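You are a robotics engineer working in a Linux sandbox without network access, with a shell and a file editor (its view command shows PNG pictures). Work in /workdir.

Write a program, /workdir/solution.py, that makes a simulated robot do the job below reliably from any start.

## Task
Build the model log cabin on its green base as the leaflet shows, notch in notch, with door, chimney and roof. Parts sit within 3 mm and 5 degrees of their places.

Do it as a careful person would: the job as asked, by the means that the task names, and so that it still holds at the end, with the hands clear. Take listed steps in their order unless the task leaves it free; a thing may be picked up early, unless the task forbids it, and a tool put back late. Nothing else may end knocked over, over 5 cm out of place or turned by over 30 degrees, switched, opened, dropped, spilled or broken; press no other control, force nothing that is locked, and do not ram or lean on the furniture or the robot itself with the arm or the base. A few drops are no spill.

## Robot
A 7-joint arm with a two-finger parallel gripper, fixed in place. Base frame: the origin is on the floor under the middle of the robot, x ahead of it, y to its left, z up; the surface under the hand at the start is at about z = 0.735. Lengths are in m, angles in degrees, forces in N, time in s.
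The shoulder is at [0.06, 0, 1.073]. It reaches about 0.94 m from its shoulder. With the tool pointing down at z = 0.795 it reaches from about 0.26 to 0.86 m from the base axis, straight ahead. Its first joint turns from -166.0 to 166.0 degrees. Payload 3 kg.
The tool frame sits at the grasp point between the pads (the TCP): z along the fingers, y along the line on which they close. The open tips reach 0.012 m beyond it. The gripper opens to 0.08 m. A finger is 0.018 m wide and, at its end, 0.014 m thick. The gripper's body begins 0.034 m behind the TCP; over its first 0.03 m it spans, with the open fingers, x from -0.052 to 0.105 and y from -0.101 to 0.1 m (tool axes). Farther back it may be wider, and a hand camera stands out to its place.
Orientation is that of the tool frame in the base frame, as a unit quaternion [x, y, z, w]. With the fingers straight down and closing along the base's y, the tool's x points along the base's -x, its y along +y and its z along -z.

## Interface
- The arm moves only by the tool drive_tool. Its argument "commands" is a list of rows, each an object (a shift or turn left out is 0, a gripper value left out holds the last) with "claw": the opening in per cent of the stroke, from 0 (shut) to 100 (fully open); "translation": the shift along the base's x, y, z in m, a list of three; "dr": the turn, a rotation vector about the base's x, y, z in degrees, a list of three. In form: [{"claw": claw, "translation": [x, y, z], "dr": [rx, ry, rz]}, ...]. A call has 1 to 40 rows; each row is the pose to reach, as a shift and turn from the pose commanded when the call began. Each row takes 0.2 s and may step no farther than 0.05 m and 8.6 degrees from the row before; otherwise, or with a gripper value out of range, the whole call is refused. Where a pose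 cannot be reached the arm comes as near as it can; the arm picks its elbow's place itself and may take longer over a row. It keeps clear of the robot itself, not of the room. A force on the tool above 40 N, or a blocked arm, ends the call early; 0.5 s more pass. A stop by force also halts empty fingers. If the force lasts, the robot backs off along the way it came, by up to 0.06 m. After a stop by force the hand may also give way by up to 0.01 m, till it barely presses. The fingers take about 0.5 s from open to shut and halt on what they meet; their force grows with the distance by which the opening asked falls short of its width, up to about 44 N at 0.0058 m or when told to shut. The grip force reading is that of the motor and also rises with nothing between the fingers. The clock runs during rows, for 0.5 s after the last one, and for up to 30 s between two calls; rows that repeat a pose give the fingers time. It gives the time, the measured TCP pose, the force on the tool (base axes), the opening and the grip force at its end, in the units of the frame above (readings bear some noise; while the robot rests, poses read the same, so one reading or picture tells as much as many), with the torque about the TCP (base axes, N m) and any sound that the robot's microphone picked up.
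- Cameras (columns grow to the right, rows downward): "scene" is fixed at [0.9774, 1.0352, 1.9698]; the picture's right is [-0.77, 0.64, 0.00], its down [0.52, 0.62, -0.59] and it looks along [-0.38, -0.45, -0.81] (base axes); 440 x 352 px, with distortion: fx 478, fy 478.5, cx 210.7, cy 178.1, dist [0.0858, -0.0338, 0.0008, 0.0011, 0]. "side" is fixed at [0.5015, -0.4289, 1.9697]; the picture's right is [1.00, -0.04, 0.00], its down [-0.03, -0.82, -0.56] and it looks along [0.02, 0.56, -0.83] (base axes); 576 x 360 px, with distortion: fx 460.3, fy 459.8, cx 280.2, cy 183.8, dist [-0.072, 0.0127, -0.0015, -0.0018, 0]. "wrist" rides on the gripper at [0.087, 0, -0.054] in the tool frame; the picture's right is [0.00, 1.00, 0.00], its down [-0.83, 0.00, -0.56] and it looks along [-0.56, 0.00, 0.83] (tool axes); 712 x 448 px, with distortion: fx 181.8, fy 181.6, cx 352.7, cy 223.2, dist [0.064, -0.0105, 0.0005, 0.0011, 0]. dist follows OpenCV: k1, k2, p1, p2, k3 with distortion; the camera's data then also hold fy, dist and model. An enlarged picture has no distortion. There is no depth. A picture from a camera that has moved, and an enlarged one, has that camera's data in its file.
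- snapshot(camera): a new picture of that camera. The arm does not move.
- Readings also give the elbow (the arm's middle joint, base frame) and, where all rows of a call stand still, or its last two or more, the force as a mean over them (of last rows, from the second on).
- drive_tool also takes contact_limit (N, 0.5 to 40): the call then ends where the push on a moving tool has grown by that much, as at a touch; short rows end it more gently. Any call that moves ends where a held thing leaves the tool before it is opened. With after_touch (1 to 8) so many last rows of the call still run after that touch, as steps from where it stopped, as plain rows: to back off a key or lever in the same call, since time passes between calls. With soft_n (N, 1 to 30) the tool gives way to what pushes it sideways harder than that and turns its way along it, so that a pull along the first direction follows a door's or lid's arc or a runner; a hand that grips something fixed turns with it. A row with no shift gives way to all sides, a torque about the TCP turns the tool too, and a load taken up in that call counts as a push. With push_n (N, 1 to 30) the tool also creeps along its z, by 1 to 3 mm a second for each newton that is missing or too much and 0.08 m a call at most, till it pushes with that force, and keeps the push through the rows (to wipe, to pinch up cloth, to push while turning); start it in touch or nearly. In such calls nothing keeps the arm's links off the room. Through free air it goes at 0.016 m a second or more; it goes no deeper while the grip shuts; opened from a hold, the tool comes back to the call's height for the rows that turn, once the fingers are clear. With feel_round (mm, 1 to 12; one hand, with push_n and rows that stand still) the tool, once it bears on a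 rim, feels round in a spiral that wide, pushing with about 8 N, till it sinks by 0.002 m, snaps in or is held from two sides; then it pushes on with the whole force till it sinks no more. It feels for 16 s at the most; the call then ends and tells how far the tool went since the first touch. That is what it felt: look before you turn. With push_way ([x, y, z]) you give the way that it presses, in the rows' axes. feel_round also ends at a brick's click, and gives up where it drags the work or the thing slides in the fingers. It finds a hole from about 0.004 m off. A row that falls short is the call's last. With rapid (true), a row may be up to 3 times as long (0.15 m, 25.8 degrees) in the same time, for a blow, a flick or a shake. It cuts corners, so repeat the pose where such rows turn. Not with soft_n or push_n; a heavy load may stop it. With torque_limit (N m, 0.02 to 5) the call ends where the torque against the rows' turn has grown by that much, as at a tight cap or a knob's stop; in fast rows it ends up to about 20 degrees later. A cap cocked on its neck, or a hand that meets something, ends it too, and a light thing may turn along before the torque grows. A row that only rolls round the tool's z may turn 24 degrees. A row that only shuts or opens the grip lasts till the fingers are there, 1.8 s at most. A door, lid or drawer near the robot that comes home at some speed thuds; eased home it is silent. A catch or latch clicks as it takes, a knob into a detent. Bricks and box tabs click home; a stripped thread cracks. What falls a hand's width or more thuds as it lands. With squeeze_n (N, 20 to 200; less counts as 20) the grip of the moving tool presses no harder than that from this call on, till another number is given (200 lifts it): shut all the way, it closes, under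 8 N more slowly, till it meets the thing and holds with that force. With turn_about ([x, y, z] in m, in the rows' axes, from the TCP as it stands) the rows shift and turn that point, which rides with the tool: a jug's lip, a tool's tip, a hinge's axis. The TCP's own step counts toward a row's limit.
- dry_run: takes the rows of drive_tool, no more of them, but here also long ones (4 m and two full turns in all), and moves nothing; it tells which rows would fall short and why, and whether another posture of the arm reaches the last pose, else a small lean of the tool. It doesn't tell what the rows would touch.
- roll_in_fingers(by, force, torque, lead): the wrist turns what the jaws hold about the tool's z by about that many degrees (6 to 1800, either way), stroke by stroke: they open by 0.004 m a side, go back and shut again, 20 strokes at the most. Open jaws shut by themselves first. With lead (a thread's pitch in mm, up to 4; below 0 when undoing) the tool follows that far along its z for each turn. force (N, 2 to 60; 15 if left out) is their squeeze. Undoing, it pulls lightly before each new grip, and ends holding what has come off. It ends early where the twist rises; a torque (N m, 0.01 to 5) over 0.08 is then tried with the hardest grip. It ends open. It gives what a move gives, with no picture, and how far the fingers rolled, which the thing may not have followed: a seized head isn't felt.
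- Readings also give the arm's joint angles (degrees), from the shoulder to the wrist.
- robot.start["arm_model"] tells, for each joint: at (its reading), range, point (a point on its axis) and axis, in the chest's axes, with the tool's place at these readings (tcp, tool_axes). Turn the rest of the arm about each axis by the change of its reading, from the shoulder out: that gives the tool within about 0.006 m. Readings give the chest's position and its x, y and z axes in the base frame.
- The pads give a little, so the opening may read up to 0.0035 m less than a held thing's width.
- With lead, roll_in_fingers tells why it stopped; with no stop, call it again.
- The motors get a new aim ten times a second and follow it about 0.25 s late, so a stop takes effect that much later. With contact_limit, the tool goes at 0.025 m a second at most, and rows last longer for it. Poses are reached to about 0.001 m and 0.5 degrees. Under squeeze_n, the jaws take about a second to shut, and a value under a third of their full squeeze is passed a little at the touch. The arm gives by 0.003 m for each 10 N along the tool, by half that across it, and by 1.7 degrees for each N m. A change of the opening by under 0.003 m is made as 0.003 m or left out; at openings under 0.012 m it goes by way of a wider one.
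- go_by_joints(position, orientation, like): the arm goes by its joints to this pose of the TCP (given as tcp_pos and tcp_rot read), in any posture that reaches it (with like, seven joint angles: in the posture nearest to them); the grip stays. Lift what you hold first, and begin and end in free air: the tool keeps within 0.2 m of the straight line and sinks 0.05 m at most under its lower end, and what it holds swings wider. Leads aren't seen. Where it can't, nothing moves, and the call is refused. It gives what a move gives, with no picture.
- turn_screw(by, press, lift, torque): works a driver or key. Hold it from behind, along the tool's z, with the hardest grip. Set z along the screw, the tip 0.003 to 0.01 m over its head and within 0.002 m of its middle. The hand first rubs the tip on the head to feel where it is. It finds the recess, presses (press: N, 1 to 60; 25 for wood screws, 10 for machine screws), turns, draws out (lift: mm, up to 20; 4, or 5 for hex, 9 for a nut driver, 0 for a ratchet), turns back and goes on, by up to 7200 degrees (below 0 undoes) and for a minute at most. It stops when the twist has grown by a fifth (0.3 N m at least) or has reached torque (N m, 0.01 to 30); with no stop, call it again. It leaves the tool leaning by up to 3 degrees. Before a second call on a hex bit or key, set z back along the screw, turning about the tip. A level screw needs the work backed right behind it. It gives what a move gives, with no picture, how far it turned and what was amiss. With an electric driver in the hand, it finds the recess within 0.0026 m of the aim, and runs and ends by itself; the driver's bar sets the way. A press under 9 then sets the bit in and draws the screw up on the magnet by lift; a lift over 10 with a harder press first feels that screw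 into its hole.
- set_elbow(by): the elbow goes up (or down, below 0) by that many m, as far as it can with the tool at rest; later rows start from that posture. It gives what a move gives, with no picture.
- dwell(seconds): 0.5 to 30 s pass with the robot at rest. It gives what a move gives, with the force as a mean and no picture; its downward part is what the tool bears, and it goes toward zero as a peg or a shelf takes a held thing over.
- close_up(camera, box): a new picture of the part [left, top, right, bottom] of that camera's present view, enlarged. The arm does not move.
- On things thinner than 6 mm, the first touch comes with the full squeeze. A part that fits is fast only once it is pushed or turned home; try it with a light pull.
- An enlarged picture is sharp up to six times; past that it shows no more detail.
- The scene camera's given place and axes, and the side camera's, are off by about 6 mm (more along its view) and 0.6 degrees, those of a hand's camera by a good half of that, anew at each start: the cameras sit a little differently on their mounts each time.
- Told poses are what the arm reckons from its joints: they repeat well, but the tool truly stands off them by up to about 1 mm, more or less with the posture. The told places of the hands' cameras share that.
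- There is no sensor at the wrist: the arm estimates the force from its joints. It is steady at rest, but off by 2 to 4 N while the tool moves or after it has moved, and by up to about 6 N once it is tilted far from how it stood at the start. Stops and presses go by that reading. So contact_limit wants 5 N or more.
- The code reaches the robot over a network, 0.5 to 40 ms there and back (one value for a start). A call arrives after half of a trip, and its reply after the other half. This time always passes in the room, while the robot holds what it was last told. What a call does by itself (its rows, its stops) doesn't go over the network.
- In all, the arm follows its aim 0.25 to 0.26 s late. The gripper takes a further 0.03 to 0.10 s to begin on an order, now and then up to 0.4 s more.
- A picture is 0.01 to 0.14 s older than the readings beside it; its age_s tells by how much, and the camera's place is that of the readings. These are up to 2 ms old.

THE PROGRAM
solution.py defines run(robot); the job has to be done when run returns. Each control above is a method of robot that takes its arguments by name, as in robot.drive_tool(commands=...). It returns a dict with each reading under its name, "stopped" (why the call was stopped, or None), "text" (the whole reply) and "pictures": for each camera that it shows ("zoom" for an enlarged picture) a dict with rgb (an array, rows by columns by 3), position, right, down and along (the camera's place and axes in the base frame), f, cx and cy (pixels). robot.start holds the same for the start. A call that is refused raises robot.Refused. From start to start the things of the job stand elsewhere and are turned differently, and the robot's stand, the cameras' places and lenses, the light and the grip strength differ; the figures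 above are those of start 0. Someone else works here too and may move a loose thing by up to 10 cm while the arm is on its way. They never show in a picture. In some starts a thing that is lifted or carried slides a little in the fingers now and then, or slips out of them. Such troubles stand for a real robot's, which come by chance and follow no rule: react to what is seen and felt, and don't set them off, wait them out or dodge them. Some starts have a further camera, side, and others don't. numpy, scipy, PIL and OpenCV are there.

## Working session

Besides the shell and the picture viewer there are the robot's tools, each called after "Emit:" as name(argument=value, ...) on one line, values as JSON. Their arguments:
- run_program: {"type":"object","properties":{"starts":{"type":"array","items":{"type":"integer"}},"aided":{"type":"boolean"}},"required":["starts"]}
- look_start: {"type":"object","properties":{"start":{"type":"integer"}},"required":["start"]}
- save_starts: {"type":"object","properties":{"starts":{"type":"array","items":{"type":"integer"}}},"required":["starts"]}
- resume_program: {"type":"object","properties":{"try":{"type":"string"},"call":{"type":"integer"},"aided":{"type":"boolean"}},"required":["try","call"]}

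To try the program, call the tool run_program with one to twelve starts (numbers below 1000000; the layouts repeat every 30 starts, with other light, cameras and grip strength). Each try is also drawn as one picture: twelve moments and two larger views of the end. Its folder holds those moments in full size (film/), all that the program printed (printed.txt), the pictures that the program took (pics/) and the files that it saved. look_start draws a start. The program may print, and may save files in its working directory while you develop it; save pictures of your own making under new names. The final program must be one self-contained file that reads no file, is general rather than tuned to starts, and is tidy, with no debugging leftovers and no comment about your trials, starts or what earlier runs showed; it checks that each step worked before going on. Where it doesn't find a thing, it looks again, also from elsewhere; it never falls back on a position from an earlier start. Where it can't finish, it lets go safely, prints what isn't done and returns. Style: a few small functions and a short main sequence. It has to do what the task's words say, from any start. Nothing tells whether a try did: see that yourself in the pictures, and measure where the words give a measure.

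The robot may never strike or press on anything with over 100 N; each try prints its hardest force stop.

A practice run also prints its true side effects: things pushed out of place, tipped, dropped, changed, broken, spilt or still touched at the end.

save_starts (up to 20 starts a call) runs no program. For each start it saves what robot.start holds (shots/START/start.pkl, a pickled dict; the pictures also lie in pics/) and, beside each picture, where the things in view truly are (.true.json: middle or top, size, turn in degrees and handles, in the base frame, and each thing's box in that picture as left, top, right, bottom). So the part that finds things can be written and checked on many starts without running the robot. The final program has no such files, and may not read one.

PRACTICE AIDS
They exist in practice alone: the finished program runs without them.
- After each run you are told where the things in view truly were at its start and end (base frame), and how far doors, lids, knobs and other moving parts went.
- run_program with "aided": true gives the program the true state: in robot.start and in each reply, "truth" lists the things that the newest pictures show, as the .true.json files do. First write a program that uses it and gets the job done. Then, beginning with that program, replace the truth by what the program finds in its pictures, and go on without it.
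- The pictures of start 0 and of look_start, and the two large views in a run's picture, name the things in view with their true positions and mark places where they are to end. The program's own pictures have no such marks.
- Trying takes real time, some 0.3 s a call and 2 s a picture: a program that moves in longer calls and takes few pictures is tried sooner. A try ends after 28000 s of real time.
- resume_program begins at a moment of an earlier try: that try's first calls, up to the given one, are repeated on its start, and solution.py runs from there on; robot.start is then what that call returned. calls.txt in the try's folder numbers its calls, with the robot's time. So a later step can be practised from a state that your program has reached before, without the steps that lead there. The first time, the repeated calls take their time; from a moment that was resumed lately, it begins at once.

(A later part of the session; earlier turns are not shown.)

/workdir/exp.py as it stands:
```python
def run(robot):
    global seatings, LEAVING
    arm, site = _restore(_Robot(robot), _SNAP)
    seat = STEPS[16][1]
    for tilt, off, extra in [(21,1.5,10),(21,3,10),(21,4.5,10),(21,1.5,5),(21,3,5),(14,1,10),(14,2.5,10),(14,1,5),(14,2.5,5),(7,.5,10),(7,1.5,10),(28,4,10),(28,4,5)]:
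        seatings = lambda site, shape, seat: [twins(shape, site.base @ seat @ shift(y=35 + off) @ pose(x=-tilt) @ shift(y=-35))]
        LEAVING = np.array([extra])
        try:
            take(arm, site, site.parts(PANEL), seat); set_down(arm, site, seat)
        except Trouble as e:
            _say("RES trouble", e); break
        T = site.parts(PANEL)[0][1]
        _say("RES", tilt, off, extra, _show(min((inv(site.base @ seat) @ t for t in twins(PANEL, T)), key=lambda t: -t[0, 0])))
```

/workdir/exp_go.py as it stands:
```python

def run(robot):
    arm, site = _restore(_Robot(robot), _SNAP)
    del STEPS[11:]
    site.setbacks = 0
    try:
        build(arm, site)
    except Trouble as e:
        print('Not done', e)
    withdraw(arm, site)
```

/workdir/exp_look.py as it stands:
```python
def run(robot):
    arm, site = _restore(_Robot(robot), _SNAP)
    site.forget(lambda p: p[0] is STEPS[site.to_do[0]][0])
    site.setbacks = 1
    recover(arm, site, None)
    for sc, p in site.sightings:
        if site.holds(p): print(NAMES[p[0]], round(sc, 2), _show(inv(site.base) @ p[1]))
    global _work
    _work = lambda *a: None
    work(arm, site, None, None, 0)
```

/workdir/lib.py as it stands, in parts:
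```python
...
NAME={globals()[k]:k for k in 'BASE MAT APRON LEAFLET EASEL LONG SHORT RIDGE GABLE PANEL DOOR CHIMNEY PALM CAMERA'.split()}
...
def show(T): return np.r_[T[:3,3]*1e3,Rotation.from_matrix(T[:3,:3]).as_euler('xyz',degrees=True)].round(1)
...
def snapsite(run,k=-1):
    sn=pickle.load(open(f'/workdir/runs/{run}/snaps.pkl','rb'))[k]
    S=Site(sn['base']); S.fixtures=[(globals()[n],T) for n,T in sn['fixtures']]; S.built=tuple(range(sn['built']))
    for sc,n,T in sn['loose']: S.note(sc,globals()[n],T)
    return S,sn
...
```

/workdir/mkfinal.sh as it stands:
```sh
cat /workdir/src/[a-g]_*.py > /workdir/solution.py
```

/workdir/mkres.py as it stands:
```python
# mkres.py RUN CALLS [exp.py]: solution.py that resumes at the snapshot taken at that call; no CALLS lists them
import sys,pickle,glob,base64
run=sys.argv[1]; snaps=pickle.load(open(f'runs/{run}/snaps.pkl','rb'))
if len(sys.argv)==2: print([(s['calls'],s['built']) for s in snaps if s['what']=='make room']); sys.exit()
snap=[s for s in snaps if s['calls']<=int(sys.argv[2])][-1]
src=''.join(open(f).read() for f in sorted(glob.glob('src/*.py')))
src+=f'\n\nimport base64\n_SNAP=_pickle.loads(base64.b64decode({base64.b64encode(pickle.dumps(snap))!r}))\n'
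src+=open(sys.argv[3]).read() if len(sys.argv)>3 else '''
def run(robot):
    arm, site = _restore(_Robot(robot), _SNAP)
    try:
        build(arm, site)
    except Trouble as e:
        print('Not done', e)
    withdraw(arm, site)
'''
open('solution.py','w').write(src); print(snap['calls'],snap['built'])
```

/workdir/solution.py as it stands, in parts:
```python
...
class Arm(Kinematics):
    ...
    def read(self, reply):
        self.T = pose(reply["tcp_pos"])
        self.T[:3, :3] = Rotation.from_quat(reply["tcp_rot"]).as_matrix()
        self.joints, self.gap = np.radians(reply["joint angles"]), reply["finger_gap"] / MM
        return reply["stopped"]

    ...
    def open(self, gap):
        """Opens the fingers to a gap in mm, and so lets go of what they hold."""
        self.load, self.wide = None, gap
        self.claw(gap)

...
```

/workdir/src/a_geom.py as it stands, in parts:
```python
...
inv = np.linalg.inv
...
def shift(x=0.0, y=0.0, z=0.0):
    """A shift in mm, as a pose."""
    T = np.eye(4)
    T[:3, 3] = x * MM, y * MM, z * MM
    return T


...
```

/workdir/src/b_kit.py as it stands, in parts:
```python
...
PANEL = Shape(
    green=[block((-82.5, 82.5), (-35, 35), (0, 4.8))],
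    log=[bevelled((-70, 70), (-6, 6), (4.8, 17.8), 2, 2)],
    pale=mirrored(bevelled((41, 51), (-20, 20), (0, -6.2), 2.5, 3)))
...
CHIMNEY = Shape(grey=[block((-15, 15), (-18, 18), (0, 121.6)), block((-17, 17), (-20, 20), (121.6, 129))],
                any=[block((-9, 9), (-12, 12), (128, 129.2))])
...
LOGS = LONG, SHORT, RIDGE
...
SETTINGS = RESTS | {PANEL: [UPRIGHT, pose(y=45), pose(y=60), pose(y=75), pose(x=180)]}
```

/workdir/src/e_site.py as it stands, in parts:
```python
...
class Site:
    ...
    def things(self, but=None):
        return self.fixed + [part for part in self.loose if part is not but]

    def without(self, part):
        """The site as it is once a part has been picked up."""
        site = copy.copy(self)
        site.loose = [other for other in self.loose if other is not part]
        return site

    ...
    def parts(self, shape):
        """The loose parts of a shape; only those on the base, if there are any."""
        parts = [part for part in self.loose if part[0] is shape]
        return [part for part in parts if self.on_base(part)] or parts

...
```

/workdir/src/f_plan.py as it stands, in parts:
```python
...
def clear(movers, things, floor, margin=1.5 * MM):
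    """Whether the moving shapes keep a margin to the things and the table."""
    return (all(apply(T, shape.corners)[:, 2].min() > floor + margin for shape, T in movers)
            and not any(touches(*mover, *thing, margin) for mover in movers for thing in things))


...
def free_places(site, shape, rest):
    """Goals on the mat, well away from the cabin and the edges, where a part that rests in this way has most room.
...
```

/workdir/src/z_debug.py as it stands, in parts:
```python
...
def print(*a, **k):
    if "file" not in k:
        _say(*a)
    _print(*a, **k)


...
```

Emit:
resume_program(try="073_start277", call=287)

```text
start 277: the program ran to its end; ended at 496 s after 25 calls; force stops 0; side effects: none; picture: runs/075_start277/film.png
truly, at the start (base frame, m): model cabin base middle [0.367, 0.447, 0.759], turned -45.0 degrees; long toy log middle [-0.038, 0.775, 0.747], turned 53.0 degrees; long toy log middle [0.111, 0.533, 0.756], turned -45.0 degrees; short toy log middle [0.416, 0.159, 0.756], turned -45.0 degrees; short toy log middle [0.451, 0.194, 0.756], turned -45.0 degrees; long toy log middle [0.146, 0.568, 0.756], turned -45.0 degrees; long toy log middle [0.182, 0.604, 0.756], turned -45.0 degrees; short toy log middle [0.486, 0.229, 0.756], turned -45.0 degrees; short toy log middle [0.522, 0.265, 0.756], turned -45.0 degrees; long toy log middle [0.217, 0.639, 0.756], turned -45.0 degrees; long toy log middle [0.261, 0.772, 0.752], turned 3.0 degrees; toy gable middle [0.557, 0.3, 0.775], turned -45.0 degrees; toy roof panel middle [0.022, 0.659, 0.756], turned 45.0 degrees; toy gable middle [0.592, 0.336, 0.775], turned -45.0 degrees; toy roof panel middle [0.544, 0.066, 0.756], turned -117.0 degrees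; toy ridge pole middle [0.253, 0.335, 0.752], turned -45.0 degrees
truly, at the end (base frame, m): model cabin base middle [0.367, 0.447, 0.759], turned -45.0 degrees; long toy log middle [0.326, 0.425, 0.774], turned -45.0 degrees; long toy log middle [0.326, 0.426, 0.799], turned -45.0 degrees; short toy log middle [0.316, 0.5, 0.811], turned -135.0 degrees; short toy log middle [0.315, 0.5, 0.787], turned -135.0 degrees; long toy log middle [0.39, 0.489, 0.799], turned -45.0 degrees; long toy log middle [0.389, 0.49, 0.823], turned -45.0 degrees; short toy log middle [0.4, 0.415, 0.811], turned -135.0 degrees; short toy log middle [0.4, 0.415, 0.787], turned -135.0 degrees; long toy log middle [0.326, 0.426, 0.823], turned -45.0 degrees; long toy log middle [0.389, 0.489, 0.774], turned -45.0 degrees; toy gable middle [0.557, 0.3, 0.776], turned -45.0 degrees; toy roof panel middle [0.022, 0.659, 0.756], turned 45.0 degrees; toy gable middle [0.592, 0.336, 0.776], turned -45.0 degrees; toy roof panel middle [0.544, 0.066, 0.756], turned -117.0 degrees; toy ridge pole middle [0.57, 0.219, 0.752], turned -45.0 degrees
```

```bash
cd /workdir; cat runs/075_start277/log.txt | cut -c1-200; sed -i 's/site.setbacks = 1/site.setbacks = 0/' exp_go.py; python mkres.py 073_start277 1 exp_go.py
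```

```text
c6 sight chimney 0.68 [479.6 -23.1 -12.1   5.4  89.   15.5]  pic0
c8 take chimney 0 [ 546.2  -11.1   -7.5 -180.    29.2    9.8] [ -3.5   0.   67.  180.  -60.    0. ] 
c11 load chimney 0.29 [479.1 -30.4  29.6  35.   89.7  44.4] [-1.3 -0.5 -0.1  0.2 -0.7  0.2] pic1
c11 load chimney 0.39 [ 479.   -28.4   28.  -172.2   87.4 -163.7] [ 1.4 -1.4  4.   0.2 -3.6  1.2] pic1
c16 base  0.4 [ 1.4  0.5  0.4 -0.   0.  -0.2] [ 1.4  0.5  0.4 -0.   0.  -0.2] pic2
c16 load chimney 0.72 [ 110.7    2.7   23.7   -1.2   -2.2 -179.6] [-4.3  1.6 -4.8 -0.2  2.4 -1.5] pic2
c18 base  0.47 [ 1.3  0.5  0.9 -0.   0.  -0.1] [-0.1 -0.1  0.5 -0.   0.   0.1] pic3
c18 load chimney 0.77 [106.7   0.3  25.3   0.   -1.  179.5] [ 0.2 -0.4  1.   0.   0.9  0. ] pic3
c21 down chimney 0 [108.9   0.3   0.9  -0.1   0.2 179.9] [-0.  -0.2 -0.1 -0.  -0.2 -0.1] 
c24 base  0.54 [ 1.5  0.6 -0.3 -0.   0.  -0.1] [ 0.2  0.2 -1.2 -0.  -0.  -0. ] pic4
c24 seated chimney 0.77 [109.1   0.2   0.6   0.1   0.4 180. ] [-0.4  0.2  0.9  0.1  0.4  0.1] pic4
0 10
```

Emit:
resume_program(try="073_start277", call=287)

```text
start 277: the program ran to its end; ended at 596 s after 75 calls; force stops 0; side effects: none; picture: runs/076_start277/film.png
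truly, at the start (base frame, m): model cabin base middle [0.367, 0.447, 0.759], turned -45.0 degrees; long toy log middle [-0.038, 0.775, 0.747], turned 53.0 degrees; long toy log middle [0.111, 0.533, 0.756], turned -45.0 degrees; short toy log middle [0.416, 0.159, 0.756], turned -45.0 degrees; short toy log middle [0.451, 0.194, 0.756], turned -45.0 degrees; long toy log middle [0.146, 0.568, 0.756], turned -45.0 degrees; long toy log middle [0.182, 0.604, 0.756], turned -45.0 degrees; short toy log middle [0.486, 0.229, 0.756], turned -45.0 degrees; short toy log middle [0.522, 0.265, 0.756], turned -45.0 degrees; long toy log middle [0.217, 0.639, 0.756], turned -45.0 degrees; long toy log middle [0.261, 0.772, 0.752], turned 3.0 degrees; toy gable middle [0.557, 0.3, 0.775], turned -45.0 degrees; toy roof panel middle [0.022, 0.659, 0.756], turned 45.0 degrees; toy gable middle [0.592, 0.336, 0.775], turned -45.0 degrees; toy roof panel middle [0.544, 0.066, 0.756], turned -117.0 degrees; toy ridge pole middle [0.253, 0.335, 0.752], turned -45.0 degrees
truly, at the end (base frame, m): model cabin base middle [0.367, 0.447, 0.759], turned -45.0 degrees; long toy log middle [0.326, 0.425, 0.774], turned -45.0 degrees; long toy log middle [0.326, 0.426, 0.799], turned -45.0 degrees; short toy log middle [0.316, 0.5, 0.811], turned -135.0 degrees; short toy log middle [0.315, 0.5, 0.787], turned -135.0 degrees; long toy log middle [0.39, 0.489, 0.799], turned -45.0 degrees; long toy log middle [0.389, 0.49, 0.823], turned -45.0 degrees; short toy log middle [0.4, 0.415, 0.811], turned -135.0 degrees; short toy log middle [0.4, 0.415, 0.787], turned -135.0 degrees; long toy log middle [0.326, 0.426, 0.823], turned -45.0 degrees; long toy log middle [0.389, 0.489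, 0.774], turned -45.0 degrees; toy gable middle [0.58, 0.324, 0.764], turned -44.0 degrees; toy roof panel middle [0.022, 0.66, 0.756], turned 45.0 degrees; toy gable middle [0.617, 0.353, 0.75], turned -42.0 degrees; toy roof panel middle [0.544, 0.066, 0.756], turned -117.0 degrees; toy ridge pole middle [0.57, 0.219, 0.752], turned -45.0 degrees
Trying again: the chimney does not go down
Trying again: the chimney does not go down
```

```bash
cd /workdir; cat runs/076_start277/log.txt | cut -c1-200; cp tmp/final_073.py solution.py
```

```text
c6 sight chimney 0.77 [478.7 -23.3 -12.2   6.2  88.9  16.3]  pic0
c8 take chimney 0 [ 581.2   -5.2   -5.4 -179.8   -1.4   10.1] [ -4.   0. 105. 180. -90.   0.] 
c11 load chimney 0.65 [478.4 -30.   28.5 -21.3  89.3 -11.6] [ 0.5  0.1  0.6 -0.4 -0.8  0.3] pic1
c20 load chimney 0.79 [-390.2 -117.8   23.8   55.3   89.5  145.7] [-0.3 -0.1 -0.   0.5  0.2 -0.4] pic2
c22   ! drive_tool stopped in row 1: the force on the tool changed by as much as was aske [-0.4, 0.4, 2.0] 0.036 []
c23   ! drive_tool stopped in row 1: the force on the tool changed by as much as was aske [-0.3, -0.5, 2.0] 0.036 []
c23 down chimney 0 [-392.3 -117.2   21.5  159.7   89.6 -110.4] [  0.9  -0.9 -21.9   0.1  -0.3  -0.1] 
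c23 Trying again: the chimney does not go down
c28 load chimney 0.8 [-392.3 -117.7   25.1  161.1   89.3 -109.6] [-0.   0.3  0.2  0.1 -0.4  0.3] pic3
c30   ! drive_tool stopped in row 1: the force on the tool changed by as much as was aske [-0.1, 0.0, 0.4] 0.036 []
c31   ! drive_tool stopped in row 1: the force on the tool changed by as much as was aske [-0.2, 0.2, 0.3] 0.036 []
c31 down chimney 0 [-391.7 -117.    20.5 -147.3   89.8  -57.6] [  1.3   0.2 -21.2  -0.1  -0.2   0.2] 
c31 Trying again: the chimney does not go down
c51 base  0.51 [ 0.1  0.3  0.9  0.   0.  -0.1] [ 0.1  0.3  0.9  0.   0.  -0.1] pic5
c51 shows long log 0.57 [ 0.2 45.3 62.4  0.   0.  -0.1]  pic5
c51 shows long log 0.65 [ -0.  -44.7  62.4   0.    0.   -0.1]  pic5
c56 sight chimney 0.64 [479.5 -22.6 -13.   46.1  87.9  56.1]  pic6
c58 sight chimney 0.71 [479.4 -23.2 -11.3  -1.9  89.2   8.1]  pic7
c60 take chimney 0 [ 546.8  -11.3   -3.6 -179.6  -29.6 -169.8] [ -6.9   0.   69.  180.   60.  180. ] 
c63 load chimney 0.74 [479.  -31.9  28.6 -10.3  89.1   0. ] [-0.7 -0.1  0.3 -0.  -0.3  0. ] pic8
c68 base  0.43 [ 1.1  0.7 -1.3 -0.   0.  -0.1] [ 1.1  0.4 -2.2 -0.  -0.   0. ] pic9
c68 load chimney 0.64 [107.5   0.9  21.   -0.2  -0.6 179.1] [ 3.9  0.1  1.3  1.  -0.4  0.6] pic9
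c71 down chimney 0 [108.2   0.5  -0.5  -0.1  -0.3 179.8] [-0.6  0.  -0.6  0.1 -0.3 -0. ] 
c74 base  0.39 [ 1.2  0.4 -0.7 -0.   0.  -0.2] [ 0.1 -0.2  0.6 -0.  -0.  -0. ] pic10
c74 seated chimney 0.65 [ 107.8   -0.1    0.3   -0.1   -0.3 -179.9] [ 0.6  0.3  1.  -0.1 -0.3  0.3] pic10
```

```bash
cd /workdir; export OMP_NUM_THREADS=1 OPENBLAS_NUM_THREADS=1; cp old/src_073/f_plan.py src/f_plan.py; sed -n 76,150p src/e_site.py; cat > t113.py <<'E'
from lib import *
S,sn=snapsite('073_start277'); B=S.base
print([(NAME[a],show(inv(B)@T).tolist()) for a,T in S.things()if a not in LOGS])
S2=S.without(S.parts(CHIMNEY)[0])
print(len(CHIMNEY.point),len(PANEL.point))
for rest in SETTINGS[CHIMNEY]:
    for g in free_places(S2,CHIMNEY,rest)[::2]: print(show(inv(B)@g.pose),round(g.cost,2),clear([(CHIMNEY,shift(z=2)@g.pose)],S2.things(),0,0))
    print()
E
python t113.py; sed -n 8,24p runs/076_start277/moves.txt | cut -c1-200
```

```text
    @property
    def stuck(self):
        """Whether the present step has failed so often that narrower margins are worth the risk."""
        return self.setbacks > 2

    @property
    def floor(self):
        return self.table[2, 3]

    @property
    def mat(self):
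        return self.fixtures[0][1]

    @property
    def table(self):
        """A frame on the table, under the place that the base has on the mat at first."""
        return self.mat @ shift(-12, 49) if self.fixtures else self.base @ shift(z=TABLE)

    @property
    def to_do(self):
        return [step for step in range(len(STEPS)) if step not in self.built]

    @property
    def seated(self):
        return [(STEPS[step][0], self.base @ STEPS[step][1]) for step in self.built]

    @property
    def fixed(self):
        return [(BASE, self.base), *self.fixtures, *self.seated]

    def shift_all(self, by):
        self.base, self.fixtures = by @ self.base, [(shape, by @ T) for shape, T in self.fixtures]
        self.sightings = [(score, (shape, by @ T)) for score, (shape, T) in self.sightings]
        self.choose()

    def things(self, but=None):
        return self.fixed + [part for part in self.loose if part is not but]

    def without(self, part):
        """The site as it is once a part has been picked up."""
        site = copy.copy(self)
        site.loose = [other for other in self.loose if other is not part]
        return site

    def ground(self, points):
        """The height of the table, the mat or the base's plate under each point."""
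        heights = np.full(len(points), self.floor)
        for shape, at in self.fixed[::-1]:
            if shape in TOPS:
                local = apply(inv(at), points)[:, :2]
                heights[np.all((local > shape.low[:2]) & (local < shape.high[:2]), axis=1)] = self.floor + TOPS[shape]
        return heights

    def grounded(self, shape, T, view):
        """Slides a pose along the line of sight till the part rests on the ground."""
        points, ray = apply(T, shape.point), (T - view.T)[:3, 3]
        return pose(ray * np.max(self.ground(points) - points[:, 2]) / ray[2]) @ T

    def plausible(self, shape, T):
        """Whether a part could stand at T: over the table, borne by something, and not sunk in a fixed thing."""
        inner = apply(T, shape.inner[::8])
        borne = (np.min(inner[:, 2] - self.ground(inner)) < 12 * MM
                 or any(touches(shape, T, *thing, 5 * MM) for thing in self.things() if thing[0] is not EASEL))
        if not borne or TABLE_TOP.distance(apply(inv(self.mat), inner.mean(0))) > 0:
            return False
        sunk = [other.distance(apply(inv(at), inner)) < (-9 if other is EASEL else -1) * MM
                for other, at in self.fixed if other is not MAT]
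        return np.mean(np.any([inner[:, 2] < self.floor - 2 * MM, *sunk], axis=0)) < 0.15

    def forget(self, gone):
        self.sightings = [(score, part) for score, part in self.sightings if not gone(part)]
        self.choose()

    def weed(self):
        """Drops the sightings that are poor or were outdone."""
[('BASE', [-0.0, -0.0, 0.0, 0.0, 0.0, 0.0]), ('MAT', [11.7, -49.0, -27.0, -0.0, 0.0, -0.1]), ('EASEL', [21.0, 144.0, -27.0, -0.0, -0.0, -5.1]), ('GABLE', [252.5, 29.6, -6.8, -0.0, 0.0, -0.1]), ('PANEL', [-379.9, -93.4, -12.3, 0.0, 0.0, 89.9]), ('GABLE', [251.9, 79.8, -6.8, -0.0, 0.0, -0.1]), ('PANEL', [408.4, -145.5, -12.3, -0.0, -0.0, -72.1]), ('DOOR', [-380.5, 53.4, -18.0, -0.0, 0.0, -0.1]), ('CHIMNEY', [479.4, -23.1, -12.1, 3.4, 89.0, 13.5])]
520 1062
[-233.9  -48.4  -18.    -0.     0.    -0.1] 0.43 True
[-230.2 -114.   -18.     0.     0.    89.9] 0.75 True
[-234.  -120.3  -18.    -0.     0.    -0.1] 0.79 True

[-233.7   21.4    2.    90.     0.    -0.1] 0.45 True
[-290.1  -43.2    2.    90.     0.    89.9] 0.76 True
[-233.9  -52.2    2.    90.     0.    -0.1] 0.77 True
[-290.3 -113.9    2.    90.     0.    89.9] 1.06 True
[-273.7   84.7    2.    90.     0.    -0.1] 1.08 True
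[-289.9   27.4    2.    90.     0.    89.9] 1.1 True

[-230.2 -107.8   -1.   177.9   90.   -92.3] 0.44 True
[-290.1  -48.3   -1.   -92.1   90.   -92.3] 0.73 True
[-230.4 -181.4   -1.   177.9   90.   -92.3] 0.76 True
[-260.3  -44.6   -1.   177.9   90.   -92.3] 0.94 True
[-290.    23.6   -1.   -92.1   90.   -92.3] 1.08 True
[-290.3 -120.2   -1.   -92.1   90.   -92.3] 1.09 True

c9 drive 469.5 [3.3, 52.7, 0.4, 86.5, -1.6, 39.6, -140.5] [] [0.7654, 0.0433, 0.7571] [-1.0, 0.1, -0.2] 0.036
c10 drive 471.2 [3.7, 47.1, -0.6, 90.1, -0.6, 41.5, -141.5] [] [0.7605, 0.0384, 0.7969] [-0.3, -0.1, -1.4] 0.036
c12 drive 473.9 [2.9, 36.2, 0.4, 91.1, -1.3, 51.5, -141.2] [] [0.76, 0.0376, 0.9066] [-0.7, 0.2, -0.9] 0.036
c13 drive 475.8 [4.4, 26.5, -1.2, 107.3, -0.4, 44.9, -141.6] [] [0.7007, 0.0355, 0.9075] [0.1, -0.8, -1.2] 0.036
c14 drive 481.1 [16.7, 27.9, 8.7, 105.6, -6.2, 45.9, -136.5] [] [0.6485, 0.2703, 0.9066] [-0.2, -0.1, -0.6] 0.036
c15 drive 486.5 [32.0, 29.2, 15.7, 104.4, -11.6, 46.7, -131.6] [] [0.5119, 0.4702, 0.907] [-1.3, 0.2, -2.1] 0.036
c16 drive 491.8 [47.3, 31.5, 22.9, 102.3, -16.1, 48.6, -127.7] [] [0.3102, 0.609, 0.9073] [0.0, 0.4, -0.3] 0.036
c17 drive 497.2 [63.1, 34.2, 29.8, 100.3, -21.6, 50.7, -123.1] [] [0.0697, 0.6634, 0.9068] [-1.6, 0.1, -1.0] 0.036
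c18 go_by 498.6 [86.9, 40.6, 3.1, 83.7, -2.9, 54.9, -134.3] [89.0, 41.0, -0.0, 83.0, -0.0, 55.0, -136.0] [0.0697, 0.7232, 0.9065] [-1.2, 0.4, -1.5] 0.036
c19 drive 500.1 [87.0, 51.7, 2.8, 82.3, -3.6, 45.2, -134.4] [] [0.0709, 0.7236, 0.7914] [-1.1, 0.1, -1.8] 0.036
c21 drive 501.1 [87.2, 52.0, 2.6, 81.7, -3.7, 46.0, -133.8] [] [0.0709, 0.7236, 0.791] [-0.4, 1.3, -0.1] 0.036
c22 drive 502.2 [86.8, 52.6, 3.1, 81.0, -3.6, 46.2, -134.0] [] [0.0702, 0.7252, 0.7881] [-0.4, 0.4, 2.0] 0.036
c23 drive 503.2 [86.6, 52.6, 3.3, 81.0, -3.9, 46.2, -133.8] [] [0.0705, 0.7249, 0.788] [-0.3, -0.5, 2.0] 0.036
c24 drive 504.2 [86.6, 52.4, 3.3, 81.4, -3.9, 46.0, -133.8] [] [0.0706, 0.7237, 0.7879] [-0.8, 0.1, -0.5] 0.036
c25 drive 505.3 [86.0, 48.2, 4.0, 82.6, -4.2, 49.0, -133.7] [] [0.0713, 0.7238, 0.8275] [-0.2, 0.2, -1.9] 0.036
c26 drive 506.8 [86.4, 48.2, 3.8, 82.8, -4.7, 48.6, -133.2] [] [0.0698, 0.7244, 0.8275] [-0.7, -0.6, -0.5] 0.036
c27 drive 507.9 [85.9, 52.1, 4.2, 81.5, -5.0, 46.3, -132.7] [] [0.0708, 0.7241, 0.7912] [-0.5, 0.2, -1.5] 0.036
```

```bash
cd /workdir; sed -n 150,185p src/e_site.py; sh mkfinal.sh; diff tmp/final_073.py solution.py; python -c "import ast;ast.parse(open('solution.py').read())"; rm -rf old/src_077; cp -r src old/src_077
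```

```text
        """Drops the sightings that are poor or were outdone."""
        self.sightings = [(score, part) for score, part in self.sightings if score > 0.33 and self.holds(part)]
        self.choose()

    def note(self, score, shape, T):
        """Records a sighting and gives the part."""
        self.sightings.append((score, (shape, T)))
        self.choose()
        return self.sightings[-1][1]

    def parts(self, shape):
        """The loose parts of a shape; only those on the base, if there are any."""
        parts = [part for part in self.loose if part[0] is shape]
        return [part for part in parts if self.on_base(part)] or parts

    def neighbours(self, part, reach):
        """The other loose parts that lie within some reach of a part, the nearest first."""
        outline = cKDTree(apply(part[1], part[0].point))
        gaps = [(outline.query(apply(other[1], other[0].point))[0].min(), other) for other in self.loose if other is not part]
        return [other for gap, other in sorted(gaps, key=lambda found: found[0]) if gap < reach]

    def spot(self, part):
        """How far a part lies to the right of the mat's middle, and behind it."""
        return apply(inv(self.mat) @ part[1], part[0].middle)[:2]

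    def on_base(self, part):
        return overlap(part, (BASE, self.base)) > 0.15

    def fills(self, part, seat):
        """Whether a part sits in a seat."""
        return any(near(part[1], twin, 2.5, 4) for twin in twins(part[0], self.base @ seat))

    def missing(self):
        """The kinds of parts of which too few are known."""
        return set(collections.Counter(STEPS[step][0] for step in self.to_do)
                   - collections.Counter(shape for shape, _ in self.loose))
1452c1452,1453
<     """Measures how the part lies in the fingers, between which it may have turned. A panel's shaded side shows little paint."""
---
>     """Measures how the part lies in the fingers, between which it may have turned. A turn that shows only faintly
>     counts if it leaves the part flat against the pads. A panel's shaded side shows little paint."""
1457c1458,1459
<         score, T = turned if turned[0] > score + 0.08 else (score, T)
---
>         flat = shape in LOGS or abs((inv(arm.T) @ turned[1])[1, :3] @ held[1, :3]) > np.cos(np.radians(5))
>         score, T = turned if turned[0] > max(score + 0.08, 0 if flat else 0.5) else (score, T)
1465c1467,1468
<     and does not, it is sought round about. Parts that have left their seats count as not built."""
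---
>     and does not, it is sought round about; a mere glimpse corrects its place by no more than a little.
>     Parts that have left their seats count as not built."""
1472a1476,1477
>     elif score < 0.33 and not near(base, site.base, 4, 2):
>         base = site.base
```

```bash
cd /workdir; grep -n -A14 "def choose(self" src/e_site.py
```

```text
197:    def choose(self):
198-        """Takes the best sightings that don't share a place as the loose parts."""
199-        left, self.loose = [STEPS[step][0] for step in self.to_do], []
200-        for _, part in sorted(self.sightings, key=lambda sighting: -sighting[0]):
201-            if part[0] in left and all(overlap(part, other) < 0.35 for other in self.loose):
202-                left.remove(part[0])
203-                self.loose.append(part)
204-
205-    def study(self, view, middle, half):
206-        """Searches a patch of the table (its frame and half sizes) for the parts that are still needed."""
207-        def settled(shape, guesses, doubt):
208-            return match(shape, [self.grounded(shape, T, view) for T in guesses], view, self.fixtures, [doubt], LYING)
209-
210-        needed = [STEPS[step][0] for step in self.to_do]
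211-        wanted = [(shape, poses, needed.count(shape) + (8 if poses[0][2, 2] > 0.9 else 3))
```

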